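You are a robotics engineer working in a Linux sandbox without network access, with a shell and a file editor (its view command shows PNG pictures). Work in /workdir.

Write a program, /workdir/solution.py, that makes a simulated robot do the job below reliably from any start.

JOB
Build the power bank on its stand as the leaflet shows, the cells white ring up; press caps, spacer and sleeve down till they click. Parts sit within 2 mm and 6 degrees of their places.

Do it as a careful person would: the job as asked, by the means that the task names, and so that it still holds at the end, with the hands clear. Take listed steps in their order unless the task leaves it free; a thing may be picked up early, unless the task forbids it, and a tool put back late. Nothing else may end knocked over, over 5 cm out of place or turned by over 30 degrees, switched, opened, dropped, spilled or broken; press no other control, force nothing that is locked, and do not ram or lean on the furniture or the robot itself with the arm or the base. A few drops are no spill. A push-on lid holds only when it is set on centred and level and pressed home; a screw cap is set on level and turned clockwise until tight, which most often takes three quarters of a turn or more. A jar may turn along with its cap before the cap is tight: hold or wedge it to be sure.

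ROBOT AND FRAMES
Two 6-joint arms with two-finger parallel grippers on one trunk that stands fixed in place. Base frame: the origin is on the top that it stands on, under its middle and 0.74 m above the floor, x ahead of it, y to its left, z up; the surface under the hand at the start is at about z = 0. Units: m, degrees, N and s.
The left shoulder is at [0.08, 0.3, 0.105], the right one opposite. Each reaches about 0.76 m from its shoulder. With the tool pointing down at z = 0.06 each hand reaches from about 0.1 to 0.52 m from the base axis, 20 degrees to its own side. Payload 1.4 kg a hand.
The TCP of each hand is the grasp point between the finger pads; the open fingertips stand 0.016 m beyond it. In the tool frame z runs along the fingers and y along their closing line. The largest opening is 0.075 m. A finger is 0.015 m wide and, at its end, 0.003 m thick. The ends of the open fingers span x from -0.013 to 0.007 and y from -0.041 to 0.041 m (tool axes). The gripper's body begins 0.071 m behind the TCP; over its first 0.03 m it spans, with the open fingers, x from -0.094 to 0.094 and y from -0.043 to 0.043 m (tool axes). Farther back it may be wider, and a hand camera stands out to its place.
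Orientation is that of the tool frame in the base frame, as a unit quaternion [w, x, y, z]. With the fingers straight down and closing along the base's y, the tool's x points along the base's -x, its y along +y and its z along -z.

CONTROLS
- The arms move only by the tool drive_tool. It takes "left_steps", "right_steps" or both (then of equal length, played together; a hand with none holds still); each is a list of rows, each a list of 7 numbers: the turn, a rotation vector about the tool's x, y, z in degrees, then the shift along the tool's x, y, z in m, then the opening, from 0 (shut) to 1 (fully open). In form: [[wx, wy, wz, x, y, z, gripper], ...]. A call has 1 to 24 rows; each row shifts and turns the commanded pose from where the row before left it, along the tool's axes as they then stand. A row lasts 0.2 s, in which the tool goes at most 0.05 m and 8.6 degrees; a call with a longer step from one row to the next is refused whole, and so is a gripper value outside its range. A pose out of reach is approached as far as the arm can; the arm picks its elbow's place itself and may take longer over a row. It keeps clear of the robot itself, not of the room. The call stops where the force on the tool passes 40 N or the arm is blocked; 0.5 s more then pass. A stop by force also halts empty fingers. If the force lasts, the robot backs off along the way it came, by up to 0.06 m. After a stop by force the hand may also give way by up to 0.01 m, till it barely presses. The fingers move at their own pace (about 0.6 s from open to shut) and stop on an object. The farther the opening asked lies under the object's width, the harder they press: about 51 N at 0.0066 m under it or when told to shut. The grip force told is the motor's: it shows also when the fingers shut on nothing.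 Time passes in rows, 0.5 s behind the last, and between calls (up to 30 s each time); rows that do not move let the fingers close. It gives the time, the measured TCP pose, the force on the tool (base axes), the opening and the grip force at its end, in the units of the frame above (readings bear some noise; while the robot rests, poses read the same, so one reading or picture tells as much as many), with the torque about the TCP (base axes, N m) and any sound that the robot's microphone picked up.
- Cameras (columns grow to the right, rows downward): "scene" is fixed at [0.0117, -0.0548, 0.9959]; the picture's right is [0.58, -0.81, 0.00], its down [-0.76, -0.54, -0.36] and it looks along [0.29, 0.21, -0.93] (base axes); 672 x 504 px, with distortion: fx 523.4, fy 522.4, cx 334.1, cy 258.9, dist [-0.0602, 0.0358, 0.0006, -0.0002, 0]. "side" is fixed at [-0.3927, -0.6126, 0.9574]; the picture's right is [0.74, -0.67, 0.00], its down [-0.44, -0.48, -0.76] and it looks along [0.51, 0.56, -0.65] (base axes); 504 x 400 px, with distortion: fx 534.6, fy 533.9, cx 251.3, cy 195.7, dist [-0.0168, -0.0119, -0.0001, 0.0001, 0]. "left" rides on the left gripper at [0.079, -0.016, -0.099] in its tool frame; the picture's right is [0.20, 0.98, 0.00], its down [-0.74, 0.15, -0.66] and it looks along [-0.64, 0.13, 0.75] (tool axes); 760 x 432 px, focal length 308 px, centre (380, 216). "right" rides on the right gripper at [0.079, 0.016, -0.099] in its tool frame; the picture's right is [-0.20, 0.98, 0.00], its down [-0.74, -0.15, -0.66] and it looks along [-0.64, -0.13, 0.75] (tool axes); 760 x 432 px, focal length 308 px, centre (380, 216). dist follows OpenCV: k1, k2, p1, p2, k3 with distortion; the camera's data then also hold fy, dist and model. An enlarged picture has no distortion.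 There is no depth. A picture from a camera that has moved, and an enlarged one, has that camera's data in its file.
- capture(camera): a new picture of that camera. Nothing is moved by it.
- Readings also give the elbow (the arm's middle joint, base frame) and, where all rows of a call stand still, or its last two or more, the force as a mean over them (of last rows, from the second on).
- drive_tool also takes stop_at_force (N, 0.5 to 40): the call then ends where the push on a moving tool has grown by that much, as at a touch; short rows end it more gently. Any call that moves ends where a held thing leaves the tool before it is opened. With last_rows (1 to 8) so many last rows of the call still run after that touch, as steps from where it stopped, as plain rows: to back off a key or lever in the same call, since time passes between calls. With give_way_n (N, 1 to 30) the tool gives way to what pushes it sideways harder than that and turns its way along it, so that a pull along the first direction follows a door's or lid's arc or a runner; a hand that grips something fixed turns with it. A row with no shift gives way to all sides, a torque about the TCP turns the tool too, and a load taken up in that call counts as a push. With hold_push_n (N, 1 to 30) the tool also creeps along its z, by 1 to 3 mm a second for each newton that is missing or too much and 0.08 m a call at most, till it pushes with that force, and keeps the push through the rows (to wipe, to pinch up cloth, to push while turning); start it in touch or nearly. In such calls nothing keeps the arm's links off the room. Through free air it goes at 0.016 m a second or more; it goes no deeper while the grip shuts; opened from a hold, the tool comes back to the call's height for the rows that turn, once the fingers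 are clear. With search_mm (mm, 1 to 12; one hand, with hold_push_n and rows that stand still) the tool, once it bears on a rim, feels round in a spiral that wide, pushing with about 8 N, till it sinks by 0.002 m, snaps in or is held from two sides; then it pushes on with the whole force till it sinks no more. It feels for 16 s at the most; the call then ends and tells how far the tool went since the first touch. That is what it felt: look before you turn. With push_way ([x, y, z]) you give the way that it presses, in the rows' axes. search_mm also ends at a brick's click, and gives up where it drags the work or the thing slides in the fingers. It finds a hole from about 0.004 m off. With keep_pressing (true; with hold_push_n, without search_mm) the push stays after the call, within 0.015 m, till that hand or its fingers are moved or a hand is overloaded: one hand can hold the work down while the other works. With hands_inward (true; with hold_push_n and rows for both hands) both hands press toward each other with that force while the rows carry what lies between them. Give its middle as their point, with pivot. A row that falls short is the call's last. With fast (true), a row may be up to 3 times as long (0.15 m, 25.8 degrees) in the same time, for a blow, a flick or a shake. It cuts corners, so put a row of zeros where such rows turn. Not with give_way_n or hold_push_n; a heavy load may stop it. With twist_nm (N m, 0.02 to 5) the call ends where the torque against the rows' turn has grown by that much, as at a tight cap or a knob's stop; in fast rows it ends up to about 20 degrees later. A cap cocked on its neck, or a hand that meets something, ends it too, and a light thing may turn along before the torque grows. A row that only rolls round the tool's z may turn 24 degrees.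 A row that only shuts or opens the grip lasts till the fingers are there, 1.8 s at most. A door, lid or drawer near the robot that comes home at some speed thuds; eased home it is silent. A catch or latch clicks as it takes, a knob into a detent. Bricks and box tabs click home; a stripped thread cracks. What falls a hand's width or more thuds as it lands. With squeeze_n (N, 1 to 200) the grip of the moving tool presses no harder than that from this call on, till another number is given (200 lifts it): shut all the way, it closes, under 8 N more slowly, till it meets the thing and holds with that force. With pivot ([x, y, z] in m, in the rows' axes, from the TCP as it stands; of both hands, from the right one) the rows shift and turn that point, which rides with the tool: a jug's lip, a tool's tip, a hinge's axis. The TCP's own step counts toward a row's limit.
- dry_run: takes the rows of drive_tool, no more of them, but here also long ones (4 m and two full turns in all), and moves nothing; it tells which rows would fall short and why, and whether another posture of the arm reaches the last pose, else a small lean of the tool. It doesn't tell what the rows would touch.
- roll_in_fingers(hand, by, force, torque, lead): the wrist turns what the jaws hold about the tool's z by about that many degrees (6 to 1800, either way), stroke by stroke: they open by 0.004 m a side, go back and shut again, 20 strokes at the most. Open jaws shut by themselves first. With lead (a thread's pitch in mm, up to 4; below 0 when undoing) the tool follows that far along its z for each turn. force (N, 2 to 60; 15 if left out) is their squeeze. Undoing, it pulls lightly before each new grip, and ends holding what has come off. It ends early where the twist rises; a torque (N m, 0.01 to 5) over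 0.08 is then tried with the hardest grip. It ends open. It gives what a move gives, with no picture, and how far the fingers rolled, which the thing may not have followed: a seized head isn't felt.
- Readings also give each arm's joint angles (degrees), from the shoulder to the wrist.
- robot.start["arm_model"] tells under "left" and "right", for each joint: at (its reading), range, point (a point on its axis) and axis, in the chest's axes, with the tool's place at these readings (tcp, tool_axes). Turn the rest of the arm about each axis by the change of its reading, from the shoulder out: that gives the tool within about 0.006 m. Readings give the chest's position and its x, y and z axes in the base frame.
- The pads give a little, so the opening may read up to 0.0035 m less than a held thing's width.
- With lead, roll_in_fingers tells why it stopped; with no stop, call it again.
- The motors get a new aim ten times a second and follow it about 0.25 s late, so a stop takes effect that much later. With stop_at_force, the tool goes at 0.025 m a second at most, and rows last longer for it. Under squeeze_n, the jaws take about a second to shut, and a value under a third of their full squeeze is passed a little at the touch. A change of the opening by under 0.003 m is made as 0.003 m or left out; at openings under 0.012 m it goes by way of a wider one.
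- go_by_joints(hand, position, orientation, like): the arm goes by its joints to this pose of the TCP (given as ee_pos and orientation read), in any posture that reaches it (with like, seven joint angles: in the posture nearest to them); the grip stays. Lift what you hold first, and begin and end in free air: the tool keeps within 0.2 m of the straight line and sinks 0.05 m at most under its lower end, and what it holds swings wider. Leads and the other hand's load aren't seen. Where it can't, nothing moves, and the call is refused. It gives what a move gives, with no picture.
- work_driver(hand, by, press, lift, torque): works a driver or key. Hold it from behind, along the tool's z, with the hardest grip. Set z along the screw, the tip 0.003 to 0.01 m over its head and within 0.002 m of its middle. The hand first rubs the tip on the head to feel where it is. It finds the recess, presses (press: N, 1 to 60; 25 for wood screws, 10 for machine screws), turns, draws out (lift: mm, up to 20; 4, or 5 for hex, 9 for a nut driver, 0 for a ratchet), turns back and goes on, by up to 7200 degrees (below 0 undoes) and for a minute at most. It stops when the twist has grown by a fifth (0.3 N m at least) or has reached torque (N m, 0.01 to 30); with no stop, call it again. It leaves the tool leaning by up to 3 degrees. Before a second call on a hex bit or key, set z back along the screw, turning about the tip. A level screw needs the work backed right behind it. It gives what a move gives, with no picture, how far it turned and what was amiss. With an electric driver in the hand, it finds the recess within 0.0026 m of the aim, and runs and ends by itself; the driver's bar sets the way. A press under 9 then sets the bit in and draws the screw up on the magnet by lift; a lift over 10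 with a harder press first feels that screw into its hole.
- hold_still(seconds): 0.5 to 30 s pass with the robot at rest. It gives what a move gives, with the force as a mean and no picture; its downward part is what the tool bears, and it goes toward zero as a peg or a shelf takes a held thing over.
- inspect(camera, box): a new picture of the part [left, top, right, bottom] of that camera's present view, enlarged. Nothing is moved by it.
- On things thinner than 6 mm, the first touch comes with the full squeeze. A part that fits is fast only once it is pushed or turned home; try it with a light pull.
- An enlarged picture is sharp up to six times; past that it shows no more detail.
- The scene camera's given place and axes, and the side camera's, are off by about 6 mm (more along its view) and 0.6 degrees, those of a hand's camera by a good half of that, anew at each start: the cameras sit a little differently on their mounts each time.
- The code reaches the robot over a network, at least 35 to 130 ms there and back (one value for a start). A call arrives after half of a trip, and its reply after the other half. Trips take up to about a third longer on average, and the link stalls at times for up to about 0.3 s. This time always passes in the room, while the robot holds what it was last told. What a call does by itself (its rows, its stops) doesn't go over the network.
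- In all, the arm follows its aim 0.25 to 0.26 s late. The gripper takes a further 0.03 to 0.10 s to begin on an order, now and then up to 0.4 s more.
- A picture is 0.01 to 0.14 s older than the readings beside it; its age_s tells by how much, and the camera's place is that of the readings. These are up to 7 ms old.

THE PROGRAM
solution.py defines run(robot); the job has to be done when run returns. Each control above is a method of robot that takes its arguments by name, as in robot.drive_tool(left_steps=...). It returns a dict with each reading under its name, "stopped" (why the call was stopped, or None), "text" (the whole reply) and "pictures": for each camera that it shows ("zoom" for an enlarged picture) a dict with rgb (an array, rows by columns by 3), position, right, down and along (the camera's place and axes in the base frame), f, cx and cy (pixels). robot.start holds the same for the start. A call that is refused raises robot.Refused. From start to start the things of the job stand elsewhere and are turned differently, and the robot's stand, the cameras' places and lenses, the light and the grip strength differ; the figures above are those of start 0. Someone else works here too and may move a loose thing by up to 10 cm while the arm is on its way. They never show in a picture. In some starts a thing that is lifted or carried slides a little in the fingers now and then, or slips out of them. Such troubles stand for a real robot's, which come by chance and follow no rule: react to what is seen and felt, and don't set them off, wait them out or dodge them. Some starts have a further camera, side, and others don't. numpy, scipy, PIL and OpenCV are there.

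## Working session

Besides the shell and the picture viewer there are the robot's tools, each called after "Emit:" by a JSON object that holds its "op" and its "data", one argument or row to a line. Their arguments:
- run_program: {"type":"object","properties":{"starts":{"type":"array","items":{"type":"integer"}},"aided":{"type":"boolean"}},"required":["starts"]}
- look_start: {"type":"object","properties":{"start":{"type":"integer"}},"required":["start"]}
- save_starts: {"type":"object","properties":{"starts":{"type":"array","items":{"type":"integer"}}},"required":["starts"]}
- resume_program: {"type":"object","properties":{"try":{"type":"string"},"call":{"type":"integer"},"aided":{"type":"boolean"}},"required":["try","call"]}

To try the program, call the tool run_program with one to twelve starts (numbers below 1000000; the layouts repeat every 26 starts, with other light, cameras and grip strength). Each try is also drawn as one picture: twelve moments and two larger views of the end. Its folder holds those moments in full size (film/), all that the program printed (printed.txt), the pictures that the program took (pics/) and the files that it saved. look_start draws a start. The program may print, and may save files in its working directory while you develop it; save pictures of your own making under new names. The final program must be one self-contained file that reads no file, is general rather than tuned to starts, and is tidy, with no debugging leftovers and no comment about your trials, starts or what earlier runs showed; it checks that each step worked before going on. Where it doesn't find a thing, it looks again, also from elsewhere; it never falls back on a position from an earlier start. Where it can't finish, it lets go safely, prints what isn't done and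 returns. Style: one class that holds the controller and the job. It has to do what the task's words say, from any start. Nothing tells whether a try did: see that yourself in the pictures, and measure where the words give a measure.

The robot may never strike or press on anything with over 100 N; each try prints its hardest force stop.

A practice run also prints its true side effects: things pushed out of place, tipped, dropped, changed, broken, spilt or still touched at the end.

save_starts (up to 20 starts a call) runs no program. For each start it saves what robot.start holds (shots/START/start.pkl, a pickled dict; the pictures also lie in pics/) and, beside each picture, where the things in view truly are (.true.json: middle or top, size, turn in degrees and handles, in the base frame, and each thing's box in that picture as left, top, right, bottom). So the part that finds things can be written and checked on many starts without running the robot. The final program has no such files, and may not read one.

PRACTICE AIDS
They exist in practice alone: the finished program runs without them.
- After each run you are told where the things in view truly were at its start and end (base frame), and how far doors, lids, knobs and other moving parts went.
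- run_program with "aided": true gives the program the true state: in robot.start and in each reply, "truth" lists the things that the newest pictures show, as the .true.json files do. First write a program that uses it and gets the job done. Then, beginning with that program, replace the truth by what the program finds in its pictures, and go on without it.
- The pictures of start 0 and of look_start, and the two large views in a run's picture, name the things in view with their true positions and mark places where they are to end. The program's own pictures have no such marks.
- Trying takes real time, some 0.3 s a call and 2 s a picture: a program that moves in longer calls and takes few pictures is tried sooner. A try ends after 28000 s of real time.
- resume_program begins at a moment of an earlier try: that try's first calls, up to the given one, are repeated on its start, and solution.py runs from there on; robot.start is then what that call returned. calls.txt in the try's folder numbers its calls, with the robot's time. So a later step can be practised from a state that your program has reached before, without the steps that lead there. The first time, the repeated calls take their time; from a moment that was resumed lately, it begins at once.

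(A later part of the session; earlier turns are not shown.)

```bash
cd /workdir && cat src/i_handle.py | sed -n 1,420p
```

```text
    # ------------------------------------------------------------ handling

    def look(self, hand, things, zoom=True):
        view = self.photograph(hand.camera, things if zoom else ())
        return [self.observe(view, thing) for thing in things]

    def feel(self, view, thing, least, *slips):
        """Observes a held thing that may have slid in the fingers, by so many times the usual slip."""
        return self.observe(view, thing, least, [finger_spread(thing.pose, SLIP * k ** 2) for k in slips])

    def regard(self, hand, X):
        """Takes the held thing to one side of the pose X, higher up where there is little room on the way from
        there, and looks how it sits in the fingers."""
        thing = hand.held
        goal = self.posture(hand, X @ inv(thing.pose))

        def option(aside, up):
            q = self.posture(hand, shift(z=0.028 + up) @ X @ shift(y=aside) @ inv(thing.pose))
            room = self.clearance(hand, np.linspace(q, goal, 7)[:4]).min()
            return excess(0.012 - room, 0.004) + 30 * up, q

        sides = [min((option(aside, up) for up in (0, 0.03, 0.06)), key=lambda o: o[0]) for aside in (0.065, -0.065)]
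        sides.sort(key=lambda o: o[0] + np.abs(o[1] - hand.read).sum() + excess(-self.route(hand, o[1])[1], 0.003))
        self.note('regard', *[o[0] / 1000 for o in sides], forward(hand.base, sides[0][1])[2, 3] - forward(hand.base, goal)[2, 3])
        for _, q in sides:
            self.travel(hand, q)
            if self.feel(self.photograph(hand.camera, [thing]), thing, 0.68, 0.4, 1.5):
                return
            if self.feel(self.photograph(hand.camera), thing, 0.75, 2.5):
                return
        raise Trouble(f'the {thing.kind} sits badly in the fingers')

    def find_place(self, view, thing):
        """Observes the parts that show the thing's place, and tells whether any is seen. The stand slides easily."""
        return any([self.observe(view, guide, 0.6, (STILL, SHOVE) if guide is self.stand else (STILL,))
                    for guide in self.guides(thing)])

    def watch(self, hand):
        """Looks at the held thing close to its place, where the dark foot cap is lost in its own shadow. Tells
        whether the place is seen, for which the arm may have to be taken as farther off than it was thought."""
        thing = hand.held
        view = self.photograph(hand.camera, [thing] + self.guides(thing)[:1])
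        if thing.kind != 'foot cap':
            self.feel(view, thing, 0.7, 0.05, 1)
        if self.find_place(view, thing):
            return True
        self.loosen(hand, WANDER)
        return self.find_place(view, thing)

    def lose(self, hand):
        thing, hand.held = hand.held, None
        self.miss(thing)

    def unsure(self, thing, across, up, tilt, spin):
        """Widens the estimate of a thing at rest: mm and degrees in the base's axes."""
        X = self.pose(thing)
        spin = 0.01 if thing.kind == 'cell' and X[2, 2] > 0.7 else spin
        self.loosen(thing, level_spread(X, across, across, up, tilt, tilt, spin))

    def rise(self, hand, height):
        X = self.pose(hand)
        self.glide(hand, frame(p=height * (EZ if hand.held else upward(X))) @ X, 0.04)

    def hover(self, hand, thing, grip, height):
        """Takes the hand to a height over its grip, and makes sure that the thing is still there."""
        self.attempt = (hand.name, X := self.pose(thing) @ grip)
        self.park(self.mate(hand))
        heights = height + min(2 * self.doubt(hand, thing), 0.03), height
        q = np.array([self.posture(hand, frame(p=way * h) @ X) for h in heights for way in (upward(X), EZ)])
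        self.travel(hand, q[np.minimum(self.clearance(hand, q), 0.004).argmax()])
        if self.doubt(hand, hand.camera) > 0.003:
            self.study_fingers(hand)
        self.unsure(thing, 3, 0.3, 0.2, 3)
        self.confirm(self.photograph(hand.camera), thing)

    def confirm(self, view, thing):
        """Misses a thing that doesn't show. Where it was missed before and found again, less of it has to."""
        least = 0.45 if any(self.distance(thing, place) < 0 for place in thing.tried) else 0.6
        if not self.observe(view, thing, least, (STILL, level_spread(self.pose(thing), 8, 8, 5, 0.5, 0.5, 3))):
            self.miss(thing)
            thing.tried.append(thing.last)
            raise Trouble(f'the {thing.kind} is not where it was')

    def centre(self, hand, thing, above, within):
        """Brings the open fingers to a pose over the thing, evenly on both sides of it."""
        self.move(hand, [self.posture(hand, above())], 0.3)
        if not self.look(hand, [thing])[0] and thing is not self.mate(hand).held:
            self.confirm(self.photograph(hand.camera, [thing]), thing)
        for _ in range(3):
            if abs(offset(above(), self.pose(hand))[1]) < within:
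                break
            self.approach(hand, self.posture(hand, above()))

    def close_on(self, hand, thing, width, leeway=0.0):
        """Shuts the fingers, and tells whether they have met the thing where it is that wide."""
        self.grip(hand, 0, squeeze_n=thing.part.squeeze)
        self.note('width', thing, self.width(hand))
        hand.bite = self.width(hand)
        return -4 * MM < hand.bite - width < 2 * MM + leeway

    def pick(self, leg):
        hand, thing, entry = leg.hand, leg.thing, leg.grip @ leg.skew
        self.relabel(thing, leg.turn)

        def over(height):
            X = self.pose(thing) @ entry
            return frame(p=height * upward(X)) @ X

        askew = np.abs(rotvec(leg.skew[:3, :3]))
        width = leg.width + askew @ [0.01, 0, 0.02]
        depth = depth_of(self.pose(thing), thing.shape, entry) + askew[0] * width / 2
        q = np.array([self.posture(hand, over(height)) for height in (0, 0.015, 0.03)])
        near = [thing] + self.built() * (thing.parent is self.stand)
        hand.opening = max(width + np.array([0.03, 0.024, 0.019, 0.014]),
                           key=lambda w: min(self.clearance(hand, q, near, w).min(), 0.005) + (0.05 - askew[0]) * w)
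        self.hover(hand, thing, entry, min(depth, 0.04) + 0.03)
        self.centre(hand, thing, lambda: over(depth + 0.012), 0.2 * (hand.opening - width))
        grounded = max(self.floor(thing) + 1.5 * MM - tip_height(over(0), hand.opening), 0)
        self.lower(hand, over(grounded), (0.7 if thing.part.thin else 2.5) * MM, max(depth / 2, 4 * MM))
        if grounded > 0.5 * MM:
            self.glide(hand, shift(z=-0.003) @ over(0), 0.012, scatter=None)
        if not self.close_on(hand, thing, leg.width, width - leg.width):
            self.grip(hand, max(self.width(hand), width) + 0.012)
            self.rise(hand, depth + 0.02)
            if thing.strayed:
                self.miss(thing)
            raise Trouble(f'the {thing.kind} was not gripped well')
        halfway = offset(leg.grip, entry) / 2
        X = inv(nudge(leg.grip, halfway + offset(entry, self.relative(thing, hand)[0]) * [1, 0, 1, 0, 1, 0]))
        seated = thing.parent is self.stand
        thing.home = None if seated or thing.strayed or askew.any() else self.pose(thing)
        yielded = np.diag(np.r_[0.005 * askew[[0, 0, 0]], askew / 2] ** 2)
        self.take(hand, thing, X, spread(1, 0.3, 1, 1, 1.5, 0.5) + yielded)
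        self.rise(hand, 0.025 + seated * thing.part.lead)

    def rake(self, thing, hand, start, pull):
        """Lowers the closed fingers at a thing and draws it along. As it may tumble, it is looked for anew."""
        hand.opening = 0.0
        self.hover(hand, thing, start, 0.035)
        self.centre(hand, thing, lambda: shift(z=0.02) @ self.pose(thing) @ start, 0.002)
        X = self.pose(thing) @ start
        self.lower(hand, X, 1.5 * MM)
        if thing.kind == 'plate' or self.flush(thing):
            X = shift(z=-2 * MM - self.give(hand)) @ X
            self.glide(hand, X, 0.012, scatter=None)
            self.note('bearing', self.push(hand) / 1000)
        self.glide(hand, pull @ X, 0.02, X, scatter=None)
        self.note('raked', offset(pull @ X, self.pose(hand)), self.push(hand) / 1000)
        self.rise(hand, 0.035)
        thing.pose, self.caution = pull @ thing.pose, CAUTION
        self.miss(thing)
        self.look_around(LOOKOUTS[0])

    def take(self, hand, thing, X, cov):
        self.restart(thing, hand, X, finger_spread(X, cov))
        hand.held, thing.tried = thing, []

    def hand_over(self, giver):
        """Turns the held thing over by passing it to the other hand, and gives that hand."""
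        thing, taker = giver.held, self.mate(giver)
        X, grip, width = self.meeting(giver)
        self.attempt = (giver.name, X)
        self.travel(giver, self.posture(giver, X))
        self.feel(self.photograph(giver.camera, [thing]), thing, 0.68, 0.4, 1.5)
        taker.opening = width + 0.024

        def before(distance):
            return self.pose(thing) @ grip @ shift(z=-distance)

        self.travel(taker, self.posture(taker, before(0.07)))
        for hand in self.hands:
            self.loosen(hand, WANDER)
        self.look(taker, [thing], zoom=False)
        self.centre(taker, thing, lambda: before(0.025), 0.002)
        self.glide(taker, before(0), 0.015)
        self.look(taker, [thing])
        for _ in range(4):
            miss = offset(before(0), self.pose(taker))
            self.note('met', miss)
            if np.all(np.abs(miss[:3]) < np.array([3, 3, 1.2]) * MM) or np.linalg.norm(miss[:3]) > 0.012:
                break
            self.approach(taker, self.posture(taker, before(0)))
        X = inv(nudge(grip, offset(before(0), self.pose(taker)) * [1, 0, 1, 0, 1, 0]))
        if not self.close_on(taker, thing, width):
            self.grip(taker, width + 0.024)
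            self.glide(taker, before(0.07))
            self.park(taker)
            raise Trouble(f'the {thing.kind} was not taken over')
        giver.held, thing.home = None, None
        self.take(taker, thing, X, spread(1.5, 0.5, 1.5, 2, 2, 2))
        self.grip(giver, self.width(giver) + 0.016)
        self.glide(giver, self.pose(giver) @ shift(z=-0.07), 0.04)
        self.park(giver)
        return taker

    def set_aside(self, hand):
        """Stands the held thing on the table, from where it can be fetched with a better grip."""
        self.feel(self.photograph(hand.camera), hand.held, 0.68, 0.4, 1.5)
        spot, cost = self.resting_spot(hand)
        if cost > PASSING and hand.held.kind != 'sleeve':
            hand = self.hand_over(hand)
            spot, _ = self.resting_spot(hand)
        self.put_down(hand, spot)

    def release(self, hand, parent, gap):
        """Opens the fingers and draws them up till they are clear of the thing."""
        thing, hand.held = hand.held, None
        depth = depth_of(self.pose(thing), thing.shape, inv(thing.pose))
        self.attach(thing, parent)
        self.grip(hand, self.width(hand) + gap)
        self.rise(hand, depth + 0.02)
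        return thing

    def put_down(self, hand, spot):
        thing = hand.held
        self.attempt = (hand.name, spot @ inv(thing.pose))
        self.park(self.mate(hand))
        self.travel(hand, self.posture(hand, shift(z=0.025) @ spot @ inv(thing.pose)))
        self.feel(self.photograph(hand.camera, [thing]), thing, 0.68, 0.4, 1.5)
        self.glide(hand, shift(z=0.008) @ spot @ inv(thing.pose))
        self.glide(hand, shift(z=-0.005) @ spot @ inv(thing.pose), 0.012, scatter=None)
        X = self.pose(thing)
        self.release(hand, None, 0.015)
        self.settle(hand, thing, shift(*(X - spot)[:2, 3]) @ spot)

    def settle(self, hand, thing, X, doubt=5):
        """Looks where a thing that was let go at the pose X has come to rest, within some mm and degrees of it."""
        self.restart(thing, None, X, STILL)
        self.unsure(thing, doubt, 0.4, 0.3, doubt - 2)
        if not self.look(hand, [thing], zoom=False)[0]:
            self.miss(thing)
            raise Trouble(f'the {thing.kind} is not where it was set down')

    def relabel(self, thing, T):
        """Gives the thing other axes in which it has the same shape."""
        self.redefine(thing, thing.parent, thing.pose @ T, adjoint(inv(T)) @ np.eye(len(self.cov))[thing.slot])

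    # ------------------------------------------------------------ the lying sleeve

    def tip(self, hand, X, dip, pinch, shares):
        """Turns the sleeve, which lies at the pose X, about its far edge by each share of the dip in turn."""
        self.follow(hand, [self.posture(hand, X @ hooking(DIPS[dip], s) @ PINCHES[pinch]) for s in shares], None)

    def hook(self, hand, sleeve, end, dip, pinch):
        """Tips up that end of the lying sleeve with one finger, and pinches its wall."""
        hand.opening = BITE * np.tan(DIPS[dip]) + 0.012
        self.hover(hand, sleeve, end @ BEFORE[dip, pinch], 0.03)
        self.centre(hand, sleeve, lambda: self.pose(sleeve) @ end @ BEFORE[dip, pinch], 0.002)
        X = self.pose(sleeve) @ end
        self.glide(hand, X @ HOOKED[dip, pinch], 0.015)
        self.note('hooked', offset(X @ HOOKED[dip, pinch], self.pose(hand)))
        self.tip(hand, X, dip, pinch, eased(16))
        self.grip(hand, 0, squeeze_n=sleeve.part.squeeze)
        self.note('width', sleeve, self.width(hand))
        self.restart(sleeve, hand, inv(end @ RIM @ PINCHES[pinch]), spread(2, 0.5, 3, 2, 3, 1))
        hand.held, hand.bite, sleeve.home = sleeve, 0.0, None
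        self.rise(hand, 0.02)
        if not self.feel(self.photograph(hand.camera), sleeve, 0.6, 0, 1):
            self.grip(hand, hand.opening + 0.03)
            self.lose(hand)
            raise Trouble('the sleeve was not caught')

    def lay_down(self, hand, spot, end, dip, pinch):
        """Sets the far edge of the pinched sleeve on the table and lowers it about that edge."""
        sleeve, X = hand.held, spot @ end
        self.travel(hand, self.posture(hand, shift(z=0.02) @ X @ TIPPED[dip, pinch]))
        self.glide(hand, shift(z=-0.002) @ X @ TIPPED[dip, pinch], 0.02, scatter=None)
        hand.held = None
        self.restart(sleeve, None, spot, STILL)
        self.grip(hand, BITE * np.tan(DIPS[dip]) + 0.012)
        self.tip(hand, X, dip, pinch, 1 - eased(16))
        self.glide(hand, X @ BEFORE[dip, pinch])
        self.rise(hand, 0.03)
        self.settle(hand, sleeve, spot)

    def stand_up(self, sleeve, reluctance):
        """Sets the lying sleeve upright. Where its top end is hard to get at, it is first laid the other way round."""
        for hand in self.hands:
            self.park(hand)
        self.read_label(self.photograph(self.scene, [sleeve]), sleeve)
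        costs = np.array([self.hook_costs(sleeve, self.pose(sleeve) @ end) for end in ENDS])
        costs[1] += 12 + reluctance
        other_end, h, dip, pinch = np.unravel_index(costs.argmin(), costs.shape)
        self.note('HOOK', other_end, h, dip, pinch, costs.min() / 1000, costs[1 - other_end].min() / 1000)
        hand = self.hands[h]
        self.hook(hand, sleeve, ENDS[other_end], dip, pinch)
        if other_end:
            spot, dip = self.turning_spot(hand, pinch)
            self.lay_down(hand, spot, ENDS[1], dip, pinch)
        else:
            self.set_aside(hand)

    # ------------------------------------------------------------ fitting

    def guides(self, thing):
        """The built parts that show the thing's place: of the cells, the two that are nearest to it."""
        cells = sorted(self.built('cell'), key=lambda t: np.linalg.norm(self.relative(t, thing)[0][:2, 3]))
        groups = [cells[:2] if kind == 'cell' else self.built(kind) for kind in thing.part.guides]
        return [t for group in groups for t in group if t is not thing]

    def place_of(self, thing, seat, height=0.0):
        """The thing's pose at a height over its seat, going by where the part that takes it really sits."""
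        base = self.built(thing.part.guides[0])[0]
        origin, stand = self.pose(base) @ inv(base.seat), self.pose(self.stand)
        axes = stand @ turn(EZ, yaw_of(inv(stand) @ origin)) @ seat
        entry = frame(axes[:3, :3], apply(origin, seat[:3, 3] + EZ * thing.part.lead))
        return entry @ shift(z=height - thing.part.lead)

    def misfit(self, thing, seat):
        """How far the thing is off its seat: sideways at its worse end, in height, and in tilt."""
        miss = offset(self.place_of(thing, seat), self.pose(thing))
        self.note('misfit', thing, miss)
        return sideways(miss, thing.shape), miss[2], np.linalg.norm(miss[3:5])

    def crossing(self, hand, entry, q):
        """The posture, and the held thing's miss, when the shoulder alone lowers it from q to its entry."""
        q = q.copy()
        for _ in range(3):
            X = forward(hand.base, np.array([q, q + [0, 1e-4, 0, 0, 0, 0]]) + hand.error.sum(0))
            z = (inv(entry) @ X @ hand.held.pose)[:, 2, 3]
            q[1] -= z[0] * 1e-4 / (z[1] - z[0])
        return q, offset(entry, forward(hand.base, q + hand.error.sum(0)) @ hand.held.pose)

    def align(self, hand, seat):
        """Sets all joints but the shoulder for the entry, so that the last descent needs that joint alone.
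        Each round turns just the joints whose own scatter is less than the miss that they mend."""
        thing = hand.held
        weights = np.array([1, 1, 0, 0.03, 0.03, lever(thing.shape)]) / MM
        goal = self.posture(hand, self.place_of(thing, seat, thing.part.lead) @ inv(thing.pose))
        goal[1] -= 0.008 / self.reach(hand)
        for attempt in range(12):
            self.approach(hand, goal)
            seen = self.watch(hand)
            entry = self.place_of(thing, seat, thing.part.lead)
            posture, miss = self.crossing(hand, entry, hand.read)
            self.note('align', thing, miss, sideways(miss, thing.shape))
            level = np.linalg.norm(miss[3:5]) < 1.3 * DEG
            if seen and level and sideways(miss, thing.shape) < (0.7 + 0.05 * attempt) * MM:
                break
            rates = np.array([self.crossing(hand, entry, hand.read + 1e-3 * e)[1] - miss for e in np.eye(6)]).T / 1e-3
            goal = hand.read + best_turns(rates * weights[:, None], miss * weights)
            gap = (self.crossing(hand, entry, goal)[0][1] - goal[1]) * self.reach(hand)
            if not 0.0055 < gap < 0.013:
                goal[1] += (gap - 0.008) / self.reach(hand)
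        return posture[1]

    def push(self, hand):
        return self.reading[hand.name + '_contact_force'][2]

    def sink(self, hand, seat, shoulder):
        """Lowers the held thing by the shoulder, past the given angle, till it is in or bears on something."""
        part = hand.held.part
        way = shoulder - hand.read[1] + part.sink / self.reach(hand)
        self.follow(hand, hand.read + np.outer(eased(8), SHOULDER_ONLY * way), None)
        for _ in range(8):
            inside = self.misfit(hand.held, seat)[1] < part.lead - part.sink + 0.5 * MM
            if inside or self.push(hand) > (8 if part.sink > 2 * MM else 3):
                break
            self.send(hand, [hand.aim + SHOULDER_ONLY * 0.003 / self.reach(hand)])

    def count_parts(self, view):
        """Makes sure that the parts which are about to be covered are still in their seats."""
        for thing in itertools.chain(*self.uppermost()[:1]):
            fit = self.measure(view, thing, STILL)
            if fit and fit.share > 0.5 and fit.match < 0.3:
                self.miss(thing)
                raise Trouble(f'the {thing.kind} has left its seat')

    def insert(self, hand, seat):
        """Brings the held thing down onto its seat; lifts it again where it lands on a rim."""
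        thing, part = hand.held, hand.held.part
        self.attempt = (hand.name, self.place_of(thing, seat) @ inv(thing.pose))
        for _ in range(3):
            self.regard(hand, self.place_of(thing, seat, part.lead + 0.008))
            view = self.photograph(hand.camera)
            if thing.kind == 'cell' and thing.strayed and self.read_ends([view], thing):
                raise Trouble('the cell is upside down')
            if thing.kind == 'dust cap':  # its guides are so near the camera that the arm's errors show the most
                self.loosen(hand, WANDER)
                self.seek(view, self.guides(thing)[0])
            if not self.find_place(view, thing):
                raise Trouble('the stand is not in sight')
            self.count_parts(view)
            self.sink(hand, seat, self.align(hand, seat))
            if self.clicked:
                return
            self.watch(hand)
            aside, height, _ = self.misfit(thing, seat)
            if aside < 1.6 * MM if part.sink <= 2 * MM else aside < 3.5 * MM and height < part.lead - part.sink / 2:
                if part.lead > 0.01:
                    self.glide(hand, self.place_of(thing, seat, -0.004) @ inv(thing.pose), 0.015, scatter=None)
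                return
            self.rise(hand, max(part.lead - height, 0) + 0.015)
        raise Trouble(f'the {thing.kind} does not go in')

    def press(self, hand):
        """Bears down ever harder, till it clicks, pushes hard enough or is stopped. Each joint is sent ahead by
        what it yields to a plumb push, since the soft wrist would otherwise make the push slant and tip the pack."""
        start = hand.aim
        touch = inverse(hand.base, shift(z=-self.give(hand)) @ forward(hand.base, start))
        at_tips = adjoint(shift(z=-TIP)) @ jacobian(hand.base, hand.read + hand.error.sum(0))
        yielding = -self.pose(hand)[2, :3] @ at_tips[:3] / STIFFNESS
        self.unsure(self.stand, 1, 0, 0, 0.5)
        try:
            for force in np.arange(0, 45, 2.5):
                self.send(hand, [np.clip(touch + force * yielding, *LIMITS)] * 2)
                self.note('press', force / 1000, self.push(hand) / 1000, self.pose(hand)[2, 3])
                if self.clicked or self.push(hand) > 36:
                    break
        except Trouble:
            if 'left the tool' in self.reading['text']:
                raise
            if not hand.anchored:
                return
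        self.send(hand, np.linspace(hand.aim, start, 4)[1:])

    def relax(self, hand):
        """Takes the load off a held part, since a loaded catch would throw it out as the fingers open."""
        self.send(hand, [hand.read + hand.sag - 0.8 * hand.friction * SHOULDER_ONLY] * 2)
```

```bash
cd /workdir && cat src/i_handle.py | sed -n 420,670p
```

```text
    def tap(self, hand, thing, grip, along, height, gap):
        """Presses a part home with the fingertips."""
        touch = shift(along, 0, height) @ touching(grip)
        self.grip(hand, gap, squeeze_n=20)
        self.glide(hand, shift(z=0.012) @ self.pose(thing) @ touch)
        view = self.photograph(hand.camera, self.guides(thing)[:1] + [thing])
        self.find_place(view, thing)
        if thing.kind != 'foot cap':
            self.observe(view, thing)
        self.lower(hand, shift(z=0.002) @ self.pose(thing) @ touch, 0.01)
        self.glide(hand, shift(z=-0.004) @ self.pose(thing) @ touch, 0.012, scatter=None)
        self.press(hand)
        self.rise(hand, 0.03)
        self.grip(hand, 0.045)

    def check(self, hand, thing, seat):
        """Looks whether the thing, let go, is on its seat. The foot cap doesn't show in the stand's dark pocket."""
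        self.restart(thing, self.stand, inv(self.pose(self.stand)) @ self.place_of(thing, seat, 1 * MM), STILL)
        self.unsure(thing, 1.5, 2.5, 2, 1.5)
        view = self.photograph(hand.camera, self.guides(thing) + [thing])
        in_sight = self.find_place(view, thing)
        if thing.kind == 'foot cap':
            return in_sight
        if not self.observe(view, thing, 0.6, (STILL, spread(5, 5, 5, 6, 5, 0.01 if thing.kind == 'cell' else 5))):
            self.miss(thing)
            raise Trouble(f'the {thing.kind} is not where it was let go')
        return self.on_seat(thing, seat)

    def on_seat(self, thing, seat):
        aside, height, tilt = self.misfit(thing, seat)
        return aside < 2.5 * MM and height < 3 * MM and tilt < (1.9 if thing.kind == 'plate' else 4) * DEG

    def count_in(self, thing, seat):
        """Takes the thing as fitted; one that has snapped in sits exactly."""
        thing.seat, thing.last, self.clicked = seat, None, False
        if thing.part.snaps:
            self.restart(thing, self.stand, seat, spread(0.3, 0.3, 0.3, 0.3, 0.2, 0.3))
        else:
            self.attach(thing, self.stand)
            self.expect(self.stand, thing, seat, 0.6, 0.6, 0.6, 1, 0.5, 0.7)

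    def set_on(self, hand, seat):
        """Puts the held thing on its seat and lets go of it, unless it slips out right there."""
        thing, part = hand.held, hand.held.part
        try:
            self.insert(hand, seat)
            if part.pushed and not self.clicked:
                self.press(hand)
            if part.snaps and not self.clicked:
                self.relax(hand)
            self.release(hand, self.stand, 0.007 if thing.kind in ('foot cap', 'plate') else 0.018)
        except Trouble:
            if thing.last is None or np.linalg.norm(apply(inv(self.pose(self.stand) @ seat), thing.last)[:2]) > 0.008:
                raise
            print(f'The {thing.kind} has slipped out right over its place.')
            thing.last = None
            self.grip(hand, 0.045)
            self.rise(hand, 0.025)

    def fit(self, hand, seat):
        """Fits the held thing. A part that snaps in is home once it has clicked, whatever then stops the arm;
        any other is home when it is seen to be."""
        thing, part, grip, self.clicked = hand.held, hand.held.part, inv(hand.held.pose), False
        try:
            self.set_on(hand, seat)
            seated = self.clicked or self.check(hand, thing, seat)
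            for tap in part.taps:
                if seated and not self.clicked:
                    self.tap(hand, thing, grip, *tap)
        except self.setbacks:
            if part.snaps and self.clicked:
                hand.held = None
                self.count_in(thing, seat)
            raise
        self.note('fitted', thing, seated, self.clicked)
        if not (self.clicked if part.snaps else seated):
            thing.strayed |= not part.snaps
            raise Trouble(f'the {thing.kind} is not home')
        self.count_in(thing, seat)

    # ------------------------------------------------------------ the job

    def loose(self, part):
        """The loose parts of a kind; where none is known, it is looked for from ever other places."""
        for lookout in LOOKOUTS:
            if things := [t for t in self.found(part.kind) if t.seat is None]:
                return things
            self.look_around(lookout)
        for thing in self.things:
            thing.tried = []
        self.troubles[len(self.built())] += 3
        raise Trouble(f'no {part.kind} is in sight')

    def coax(self, part):
        """Rakes a part that lies askew in the foot cap, whose walls keep the fingers from its edges, to its seat."""
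        for _ in range(3):
            thing = self.loose(part)[0]
            seat = min(self.free_seats(part), key=lambda seat: self.misfit(thing, seat)[0])
            aside, _, tilt = self.misfit(thing, seat)
            if self.on_seat(thing, seat) or aside > 0.02 or tilt > 40 * DEG:
                return
            self.rake(thing, *self.way_in(thing, seat))

    def fallen_home(self, part):
        """Counts in a part that is seen on a free seat and has clicked or needs no press; tells if there is one."""
        if part.kind == 'plate':
            self.coax(part)
        for thing, seat in itertools.product(self.loose(part), self.free_seats(part)):
            if (self.clicked if part.snaps else thing.strayed) and self.on_seat(thing, seat):
                self.count_in(thing, seat)
                return True
        return False

    def fetch(self, part):
        """Gets a loose part of this kind into a hand that can fit it; gives the hand and the seat."""
        things = self.loose(part)
        for reluctance in (0, 6, 12, 24, 48, 96):
            if part.kind == 'sleeve' and self.pose(things[0])[2, 2] < -0.7:
                self.relabel(things[0], ENDS[1])
            if part.kind == 'sleeve' and self.pose(things[0])[2, 2] < 0.7:
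                self.stand_up(things[0], 3 * reluctance)
                continue
            leg = min((self.plan(t, reluctance) for t in things), key=lambda leg: leg.cost)
            self.note('plan', leg)
            things = [leg.thing]
            if leg.effort > 18 and (way := self.way_out(leg.thing, leg.effort + 5 - reluctance)):
                self.rake(leg.thing, *way)
                things = self.loose(part)
                continue
            self.pick(leg)
            if leg.seat is not None:
                return leg.hand, leg.seat
            self.set_aside(leg.hand)
        raise Trouble(f'the {part.kind} cannot be brought to the stand')

    def look_around(self, lookout):
        """Looks what has gone from its place, and where it is."""
        views = self.views_from(*lookout)
        for thing in self.found():
            if thing is self.stand:
                self.observe(views[-1], thing, 0.7, (STILL, SHOVE, 50 * SHOVE))
            elif thing.parent is None:
                pushed = level_spread(self.pose(thing), 5, 5, 0.1, 0.1, 0.1, 6)
                if not self.observe(views[-1], thing, 0.8, (STILL, pushed)) and self.gone(views[-1], thing):
                    self.miss(thing)
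        self.search(views)
        for thing in self.things:
            if thing.last is not None or thing.pose is None and thing.part.seats:
                self.track_down(thing, views)
        if all(thing.last is None for thing in self.things):
            self.review(views[-1])

    def review(self, overview):
        """Looks, from the top down, whether uncovered parts that only rest in their seats have been knocked off."""
        top = apply(self.pose(self.stand), EZ * self.stack_height())
        if any(self.distance(thing, top) < 0.005 for thing in self.found() if thing.seat is None):
            return
        for things in self.uppermost():
            fallen = [thing for thing in things if not self.in_place(thing, overview)]
            for thing in fallen:
                self.miss(thing)
            if len(fallen) < len(things):
                return

    def let_go(self):
        """Draws the hands back from whatever they are close to, and sets down what they hold."""
        for hand in self.hands:
            if hand.held and self.width(hand) < 0.4 * hand.bite:
                self.lose(hand)
            if not hand.held and self.width(hand) > hand.opening + 2 * MM:
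                self.grip(hand, self.width(hand) + 0.008)
            higher = shift(z=0.03) @ self.pose(hand)
            if self.clearance(hand, hand.read) < 0 < body_room(hand, self.posture(hand, higher)):
                self.rise(hand, 0.03)
        for hand in self.hands:
            if hand.held:
                self.put_down(hand, self.easy_spot(hand) if hand.held.home is None else hand.held.home)

    def recover(self):
        """After a trouble: notes the grip that failed, frees the hands, and looks what has changed."""
        self.failures += [self.attempt] * bool(self.attempt)
        self.attempt = None
        self.let_go()
        self.look_around(LOOKOUTS[0])

    def wanted(self):
        """The parts that are still to be fitted, in the leaflet's order."""
        return [part for part in PARTS.values() if len(self.built(part.kind)) < len(part.seats)]

    def build(self):
        calm = True
        while self.wanted():
            part = self.wanted()[0]
            try:
                if not calm:
                    self.recover()
                    calm = True
                elif not self.fallen_home(part):
                    self.fit(*self.fetch(part))
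                    self.caution = CAUTION
                    self.note('done', part)
            except self.setbacks as trouble:
                print(f'{part.kind}: {trouble}')
                self.note('TROUBLE', str(trouble))
                calm = False
                self.troubles[len(self.built())] += 1
                if self.troubles.max() >= 16:
                    raise Trouble(f'the {part.kind} could not be fitted') from trouble

    def withdraw(self):
        """Sets down whatever is still held, and folds the arms away from the stand."""
        for _ in range(3):
            try:
                self.let_go()
                for hand in self.hands:
                    self.park(hand, -45 if self.pose(self.stand)[1, 3] / hand.base[1] > 1.2 else 60)
                return
            except self.setbacks as trouble:
                print(f'withdrawing: {trouble}')

    def report(self):
        """Prints what isn't done, after a last look whether the closed pack still stands."""
        if not all(self.observe(self.overview(), cap, 0.6, (STILL, SHOVE)) for cap in self.built('top cap')):
            print('The pack is not seen on its stand.')
        missing = [part.kind for part in self.wanted()]
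        print('Not fitted: ' + ', '.join(missing) + '.' if missing else 'All parts are fitted.')

    def note(self, *what):
        pass

    def run(self):
        try:
            self.survey()
            try:
                self.build()
            finally:
                self.withdraw()
        except self.setbacks as trouble:
            print(f'Giving up: {trouble}.')
        self.report()


def run(robot):
    PowerBankBuilder(robot).run()
```

```bash
cd /workdir && cat src/h_plan.py
```

```text
    # ------------------------------------------------------------ choosing grips

    def joint_costs(self, hand, X, rise):
        """How near to its limits the arm comes as it lowers the tool to the poses X from so much higher."""
        q = np.array([inverse(hand.base, shift(z=z) @ X) for z in {0, rise}]) - hand.error.sum(0)
        room, elbow = slack(q).min(0), np.nan_to_num(q[..., 2]).min(0)
        costs = 50 * (room < 2.5 * DEG) + excess(9 * DEG - room, 4 * DEG) + excess(-35 * DEG - elbow, 10 * DEG)
        costs += excess(-np.sign(hand.base[1]) * np.nan_to_num(q[0, ..., 0]) - 92 * DEG, 7 * DEG)
        for Y in (Y for name, Y in self.failures if name == hand.name):
            costs += 6 * np.exp(-np.sum(((X - Y) / [0.3, 0.3, 0.3, 0.03]) ** 2, (-1, -2)))
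        return costs

    def strain(self, X, rise):
        """For each hand, how awkward it is to work at the poses X."""
        lowest = (X[..., 2, :3] @ HAND_CORNERS.T).min(-1) + X[..., 2, 3]
        shared = (np.arccos(np.clip(-X[..., 2, 2], -1, 1)) / (22 * DEG)) ** 2 + excess(0.012 - lowest, 0.002)
        radii = [np.linalg.norm(X[..., :2, 3] - hand.base[:2], axis=-1) for hand in self.hands]
        return np.array([shared + self.joint_costs(hand, X, rise) + excess(0.17 - r, 0.04) + excess(r - 0.33, 0.12)
                         for hand, r in zip(self.hands, radii)])

    def crowding(self, X, rise, costs, near, widths, margin=0.0):
        """The costs of the tool poses X, raised for the lack of room round the hand when it is so wide open."""
        limit = min(150, costs.min() + 50)
        for hand, cost in zip(self.hands, costs):
            usable = cost < limit
            for width in np.unique(np.broadcast_to(widths, cost.shape)[usable]):
                these = usable & (widths == width)
                q = np.stack([inverse(hand.base, shift(z=z) @ X[these]) for z in {0, rise}]) - hand.error.sum(0)
                room = self.clearance(hand, q, near, width).min(0) - margin
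                cost[these] += excess(0.004 - room, 0.004) + excess(-room, 0.002)
            cost[~usable] += 300
        return costs

    def free_seats(self, part):
        """The seats that a kind of part has still to fill, each both ways round."""
        filled = [t.seat[0, 3] for t in self.built(part.kind)]
        return np.array([seat @ flip for seat in part.seats if seat[0, 3] not in filled for flip in FLIPS])

    def seat_costs(self, thing):
        """The free seats, and their costs by hand and grip. A row fills toward the camera."""
        part, seats = thing.part, self.free_seats(thing.part)
        filled = np.array([t.seat[0, 3] for t in self.built(part.kind)])
        X = self.pose(self.stand) @ seats[:, None] @ part.grips[part.fitting]
        costs = np.full((2, len(seats), len(part.grips)), np.inf)
        costs[..., part.fitting] = self.crowding(X, part.lead, self.strain(X, part.lead + 0.012),
                                                 self.built() + [thing], part.widths[part.fitting])
        for k, seat in enumerate(seats):
            ahead = -seat[0, 0] * (filled - seat[0, 3]) > 0
            behind = -seat[0, 0] * (seats[::2, 0, 3] - seat[0, 3]) < 0
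            costs[:, k] += (3 * ahead.any() + behind.sum()) * (part.kind == 'cell')
        return seats, costs

    def table_room(self, thing, places, floor=0.0):
        """How much bare table the thing has round it at each of the poses."""
        outline = placed(places, load_balls(np.eye(4), thing.shape))
        outline[..., 2] = floor + 0.005
        bare = distance_transform_edt(~self.cards) * GRID
        room = np.minimum(room_distance(self.room(), outline), room_distance(bare[..., None], outline))
        room = np.minimum(room, mount_distance(outline) - 0.025)
        for other in self.others(thing):
            margin = 0.01 * (other.shape.high[2] > 0.05 or other is self.stand and not floor)
            room = np.minimum(room, self.distance(other, outline) - margin)
        return room.min(1)

    def free_spots(self, thing, rests):
        """Poses for the thing on the bare table, the place of each, and a cost for tightness and detour."""
        points = FEET[::5, ::5].reshape(-1, 3)
        points = points[(points[:, 0] > 0.1) & (points[:, 0] < 0.44) & (np.abs(points[:, 1] - 0.12) < 0.45)]
        places = np.array([shift(*point) @ rest for point in points for rest in rests])
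        room = self.table_room(thing, places)
        poses = [(k, places[k] @ T) for k in np.flatnonzero(room > 0.012) for T in symmetries(thing.kind, places[k])]
        if not poses:
            raise Trouble(f'there is no room to set the {thing.kind} down')
        owners = np.array([k for k, _ in poses], int)
        detour = sum(np.linalg.norm(places[:, :2, 3] - self.pose(end)[:2, 3], axis=1) for end in (thing, self.stand))
        return np.array([X for _, X in poses]), owners, excess(0.04 - room[owners], 0.012) + 4 * detour[owners]

    def pinching(self, thing, X):
        """For each grip, the cost of fingertips that would close on something under the thing, or come down on it."""
        def depth(widths, back):
            middle = X[..., :3, 3] + X[..., :3, 2] * (TIP - back)
            tips = middle + np.multiply.outer([-0.5, 0.5], X[..., :3, 1] * widths[:, None])
            return -np.min([self.distance(other, tips) for other in self.others(thing)], (0, 1))

        closed, opened = depth(thing.part.widths, 0), depth(thing.part.widths + 0.021, 4 * MM)
        return np.minimum(excess(closed, 0.5 * MM), 20) + np.minimum(excess(opened, 0.5 * MM), 30)

    def pick_costs(self, thing, poses, skews):
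        """How awkward it is to pick the thing up, by hand, pose of the thing, skew of the fingers and grip.
        A thin edge that lies right on its floor only stays in the fingers when it is taken at its middle."""
        part, top = thing.part, apply(self.pose(thing), thing.shape.corners)[:, 2].max()
        X = poses[:, None, None] @ part.grips @ SKEWS[:skews, None]
        costs = self.strain(X, 0.025) + part.costs + SKEW_COSTS[:skews, None] + self.pinching(thing, X)
        costs += excess(self.floor(thing) - MM - tip_height(X, part.widths), MM)
        costs += excess(tip_height(X, -part.widths) + 3 * MM - top, 0.5 * MM)
        if self.flush(thing) and self.pose(thing)[2, 2] > 0.7:
            costs += (part.widths > 0.015) * (10 * part.costs + (X[..., 2, 0] / 0.15) ** 2)
        near = [thing] + self.built() * (thing.parent is self.stand)
        return self.crowding(X, 0.025, costs, near, part.widths + 0.014)

    def flush(self, thing):
        """Whether a thing's edge hardly stands up from its floor."""
        edge = apply(self.pose(thing), thing.shape.bodies[0][0])[:, 2].max()
        return edge < self.floor(thing) + 4.5 * MM and thing.shape.high[0] > 0.02

    def plan(self, thing, reluctance=0):
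        """How to pick a thing up, all that follows counted in: hand, turn of its axes, grip, the skew of the
        fingers, and the seat if it can go straight there. The reluctance is an extra cost of any detour."""
        part, turns = thing.part, symmetries(thing.kind, self.pose(thing))
        seats, sets = self.seat_costs(thing)
        direct = sets.min(1)
        for skews in (1, 1 if thing.kind == 'cell' else len(SKEWS)):
            picks = self.pick_costs(thing, self.pose(thing) @ turns, skews)
            straight = picks[:, :, 0] + direct[:, None]
            if straight.min() < 9:
                break
        onward = np.full_like(direct, PASSING + direct.min())
        if straight.min() > 9:
            upright = part.upright
            relays = self.relays(thing, part.grips[upright], picks.min((1, 2))[:, upright], direct[:, upright])[1]
            onward[:, upright] = np.minimum(onward[:, upright], relays.min(1))
        total = picks + onward[:, None, None] + reluctance
        total[:, :, 0] = np.minimum(total[:, :, 0], straight)
        h, t, s, k = np.unravel_index(total.argmin(), total.shape)
        fumbles = sum(self.distance(thing, X[:3, 3]) < 0.025 for _, X in self.failures)
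        return Record(thing=thing, hand=self.hands[h], turn=turns[t], grip=part.grips[k], width=part.widths[k],
                      skew=SKEWS[s], cost=total.min(), effort=picks[h, t, s, k] + 6 * fumbles,
                      seat=seats[sets[h, :, k].argmin()] if straight.min() == total.min() else None)

    def rake_starts(self, thing, way):
        """Poses of the closed fingers for raking the thing along the way, and what their slant costs. They
        go behind the thing, but onto the middle of the plate, which is too flat to be pushed by its edge."""
        X, starts, fingers = self.pose(thing), RAKES.copy(), placed(RAKES, CLOSED_FINGERS)
        if thing.kind == 'plate':
            starts[:, :3, 3] += apply(X, thing.shape.middle)
            return starts, 10 * (1 + starts[:, 2, 2])
        corners, floor = apply(X, thing.shape.corners), self.floor(thing)
        middle = apply(X, thing.shape.middle) * [1, 1, 0] + EZ * floor
        ahead = np.where(fingers[..., 2] + floor < corners[:, 2].max() + 2 * MM, fingers @ way, -1).max(1)
        starts[:, :3, 3] += middle + np.outer(((corners - middle) @ way).min() - ahead - 5 * MM, way)
        return starts, (ahead / 0.01) ** 2 + 40 * (1 - (unit(RAKES[:, :2, 1]) @ way[:2]) ** 2)

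    def way_in(self, plate, seat):
        """How to rake the plate, by whichever half is farther off, to its seat: the hand, its pose at the plate,
        and the shift, which is longer by what the arm yields."""
        X, goal = self.pose(plate), self.place_of(plate, seat)
        half = max(plate.shape.middle + np.outer(ROW[1::2] * MM, EX), key=lambda p: np.linalg.norm(apply(goal - X, p)))
        starts, way = frame(p=apply(X, half)) @ RAKES, apply(goal - X, half) * [1, 1, 0]
        costs = self.strain(starts, 0.03) + 30 * (1 + starts[:, 2, 2])
        costs = self.crowding(starts, 0.03, costs, [plate] + self.built(), 2 * MM)
        h, k = np.unravel_index(costs.argmin(), costs.shape)
        return self.hands[h], inv(X) @ starts[k], frame(p=way + 13 * MM * unit(way))

    def way_out(self, thing, limit):
        """The best way, if one costs less than the limit, to rake a low thing with the closed fingers to where it
        is easy to grip however it then is turned: the hand, its pose at the thing, and the shift."""
        X, floor, best = self.pose(thing), self.floor(thing), None
        heights, middle = apply(X, thing.shape.corners)[:, 2] - floor, apply(X, thing.shape.middle) * [1, 1, 0]
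        if heights.min() > 3 * MM or heights.max() > 0.03:
            return None
        for way in (rot(EZ * a * DEG) @ EX for a in range(0, 360, 15)):
            starts, slant = self.rake_starts(thing, way)
            costs = self.crowding(starts, 0.03, self.strain(starts, 0.03) + slant, [thing], 2 * MM)
            chosen = np.argsort(costs.min(0))[:20]
            for length in (0.025, 0.06, 0.1, 0.14)[not floor:]:
                path = np.array([frame(p=way * along) for along in np.linspace(0, length, 6)])
                passes, room = path[1:, None] @ starts[chosen], self.table_room(thing, path @ X, floor)
                tight = excess(min(room[0], 0.008) - room.min(), 3 * MM) + excess(0.04 - room[-1], 0.015)
                total = costs[:, chosen] + tight + 15 * length
                if total.min() < limit:
                    ends = np.array([flat(*middle + way * length, a * DEG) @ frame(p=-middle) @ X
                                     for a in range(0, 360, 45)])
                    total += self.pick_costs(thing, ends, 1).min((0, 2, 3)).reshape(2, -1).min(0).clip(0, 40).mean()
                    total += self.crowding(passes, 0.03, self.strain(passes, 0.03) / 2, [thing], 2 * MM).max(1)
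                if total.min() < limit:
                    h, k = np.unravel_index(total.argmin(), total.shape)
                    limit, best = total.min(), (self.hands[h], inv(X) @ starts[chosen[k]], path[-1])
        self.note('WAYOUT', thing, limit / 1000, best and best[0].name, best and best[2][:3, 3])
        return best

    def relays(self, thing, grips, picks, direct):
        """Spots at which the thing may change hands or grips, up to twice, and the cost from there on by hand
        and grip. The room round the hand is only worked out for the places that would be chosen."""
        rests = [turn(EZ, a * DEG) for a in range(0, 1 if thing.kind == 'cell' else 180, 30)]
        if self.pose(thing)[2, 2] < 0.7 and thing.kind in ('cell', 'dust cap'):
            rests += [turn(EZ, a * DEG) @ thing.part.rests[1] for a in range(0, 360, 30)]
        spots, owners, tight = self.free_spots(thing, rests)
        X = spots[:, None] @ grips
        costs, checked = self.strain(X, 0.025), set()
        for _ in range(25):
            onward = direct
            for _ in range(2):
                resting = np.full(owners.max() + 1, np.inf)
                np.minimum.at(resting, owners, (costs + onward[:, None]).min((0, 2)))
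                relays = costs + (resting[owners] + tight + 6)[:, None]
                onward = np.minimum(direct, relays.min(1))
            place = owners[(relays + picks[:, None]).min((0, 2)).argmin()]
            if place in checked:
                break
            checked.add(place)
            here = owners == place
            costs[:, here] = self.crowding(X[here], 0.025, costs[:, here], [thing], thing.part.widths.max() + 0.014)
        return spots, relays

    def resting_spot(self, hand):
        """Where to stand the held thing so that it can be fetched again, and the cost of that detour."""
        thing, upright, h = hand.held, hand.held.part.upright, int(hand is self.hands[1])
        grips = np.vstack([thing.part.grips[upright], [inv(thing.pose)]])
        picks, direct = np.full((2, 2, len(grips)), np.inf)
        picks[h, -1], direct[:, :-1] = 0, self.seat_costs(thing)[1].min(1)[:, upright]
        spots, relays = self.relays(thing, grips, picks, direct)
        return spots[relays[h, :, -1].argmin()], relays[h, :, -1].min() - direct.min()

    def easy_spot(self, hand):
        """Where to lay the held thing down whichever way up the hand can, though upright is best."""
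        thing = hand.held
        rests = [np.eye(4), resting(thing.kind, EX, 180)] + thing.part.rests[1:] * (thing.kind != 'sleeve')
        rests = [turn(EZ, a * DEG) @ rest for a in range(0, 360, 30) for rest in rests]
        spots, _, tight = self.free_spots(thing, rests)
        X = spots @ inv(thing.pose)
        costs = self.strain(X, 0.025) + tight + 10 * (1 - spots[:, 2, 2])
        costs[int(hand is self.hands[0])] = np.inf
        return spots[self.crowding(X, 0.025, costs, [thing], self.width(hand) + 0.014).min(0).argmin()]

    def meeting(self, giver):
        """The giver's pose in the air at which the other hand can take the held thing from above, and that
        hand's grip and width."""
        thing, part, taker = giver.held, giver.held.part, self.mate(giver)
        turns = symmetries(thing.kind, np.eye(4))
        grips = (turns[:, None] @ part.grips[part.upright] @ shift(z=0.1 * thing.shape.high[0])).reshape(-1, 4, 4)
        widths, extras = (np.tile(values[part.upright], len(turns)) for values in (part.widths, part.costs))
        theirs, costs = hand_balls(giver, self.width(giver)), []
        for grip, width in zip(grips, widths):
            ours = np.vstack([hand_balls(taker, width + wider) for wider in (0, 0.012, 0.024)])
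            apart = np.linalg.norm(placed(thing.pose @ grip, ours)[:, None] - theirs[:, :3], axis=-1)
            gap = (apart - ours[:, 3:].sum(1)[:, None] - theirs[:, 3:].sum(1)).min()
            costs.append(excess(0.008 - gap, 0.003) + excess(-gap, MM) + excess(tilt_of(grip @ DOWN), 15 * DEG))
        costs = extras + costs
        chosen = np.argsort(costs)[:40]
        X = MEETINGS[:, None] @ thing.pose @ grips[chosen]
        costs = costs[chosen] + self.joint_costs(giver, MEETINGS, 0)[:, None] + np.maximum(
            self.joint_costs(taker, X, 0), self.joint_costs(taker, X @ shift(z=-0.07), 0))
        best = np.unravel_index(np.argsort(costs, None)[:3000], costs.shape)
        for hand, poses in ((giver, MEETINGS[best[0]]), (taker, X[best])):
            q = inverse(hand.base, poses) - hand.error.sum(0)
            room = self.clearance(hand, q, width=OPEN)
            costs[best] += excess(0.03 - room, 0.01) + excess(-room, 0.002) + np.sum(np.nan_to_num(q) ** 2, 1)
        m, k = (index[costs[best].argmin()] for index in best)
        self.note('meeting', MEETINGS[m][:3, 3], costs[m, k] / 1000, grips[chosen[k]][:3, 3])
        if costs[m, k] > 60:
            raise Trouble(f'the {thing.kind} cannot change hands')
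        return MEETINGS[m], grips[chosen[k]], widths[chosen[k]]

    def hook_costs(self, sleeve, X):
        """By hand, dip and pinch, the cost of hooking the top end of the sleeve as it lies at pose X."""
        costs = np.maximum(self.strain(X @ BEFORE, 0.03), self.strain(X @ TIPPED, 0.02)) + HOOK_COSTS
        for poses in (X @ BEFORE, X @ HOOKED):
            costs = self.crowding(poses, 0.02, costs, [sleeve], 0.034)
        return costs

    def turning_spot(self, hand, pinch):
        """Where and with which dip to lay down the sleeve, pinched at its foot, so that its top can be hooked."""
        sleeve, h = hand.held, int(hand is self.hands[1])
        spots, _, tight = self.free_spots(sleeve, [turn(EZ, a * DEG) @ sleeve.part.rests[1] for a in range(0, 360, 30)])
        here = self.strain(spots[:, None] @ ENDS[1] @ HOOKED[:, pinch], 0.06)[h] + HOOK_COSTS[:, pinch]
        there = self.strain(spots[:, None] @ HOOKED[1], 0.06) + HOOK_COSTS[1]
        options = []
        for k in np.argsort(here.min(1) + there.min((0, 2)) + tight)[:16]:
            costs = self.hook_costs(sleeve, spots[k] @ ENDS[1])[h, :, pinch]
            options.append((costs.min() + self.hook_costs(sleeve, spots[k]).min() + tight[k], k, costs.argmin()))
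        _, k, dip = min(options)
        self.note('turning', spots[k][:3, 3], min(options)[0] / 1000)
        return spots[k], dip
```

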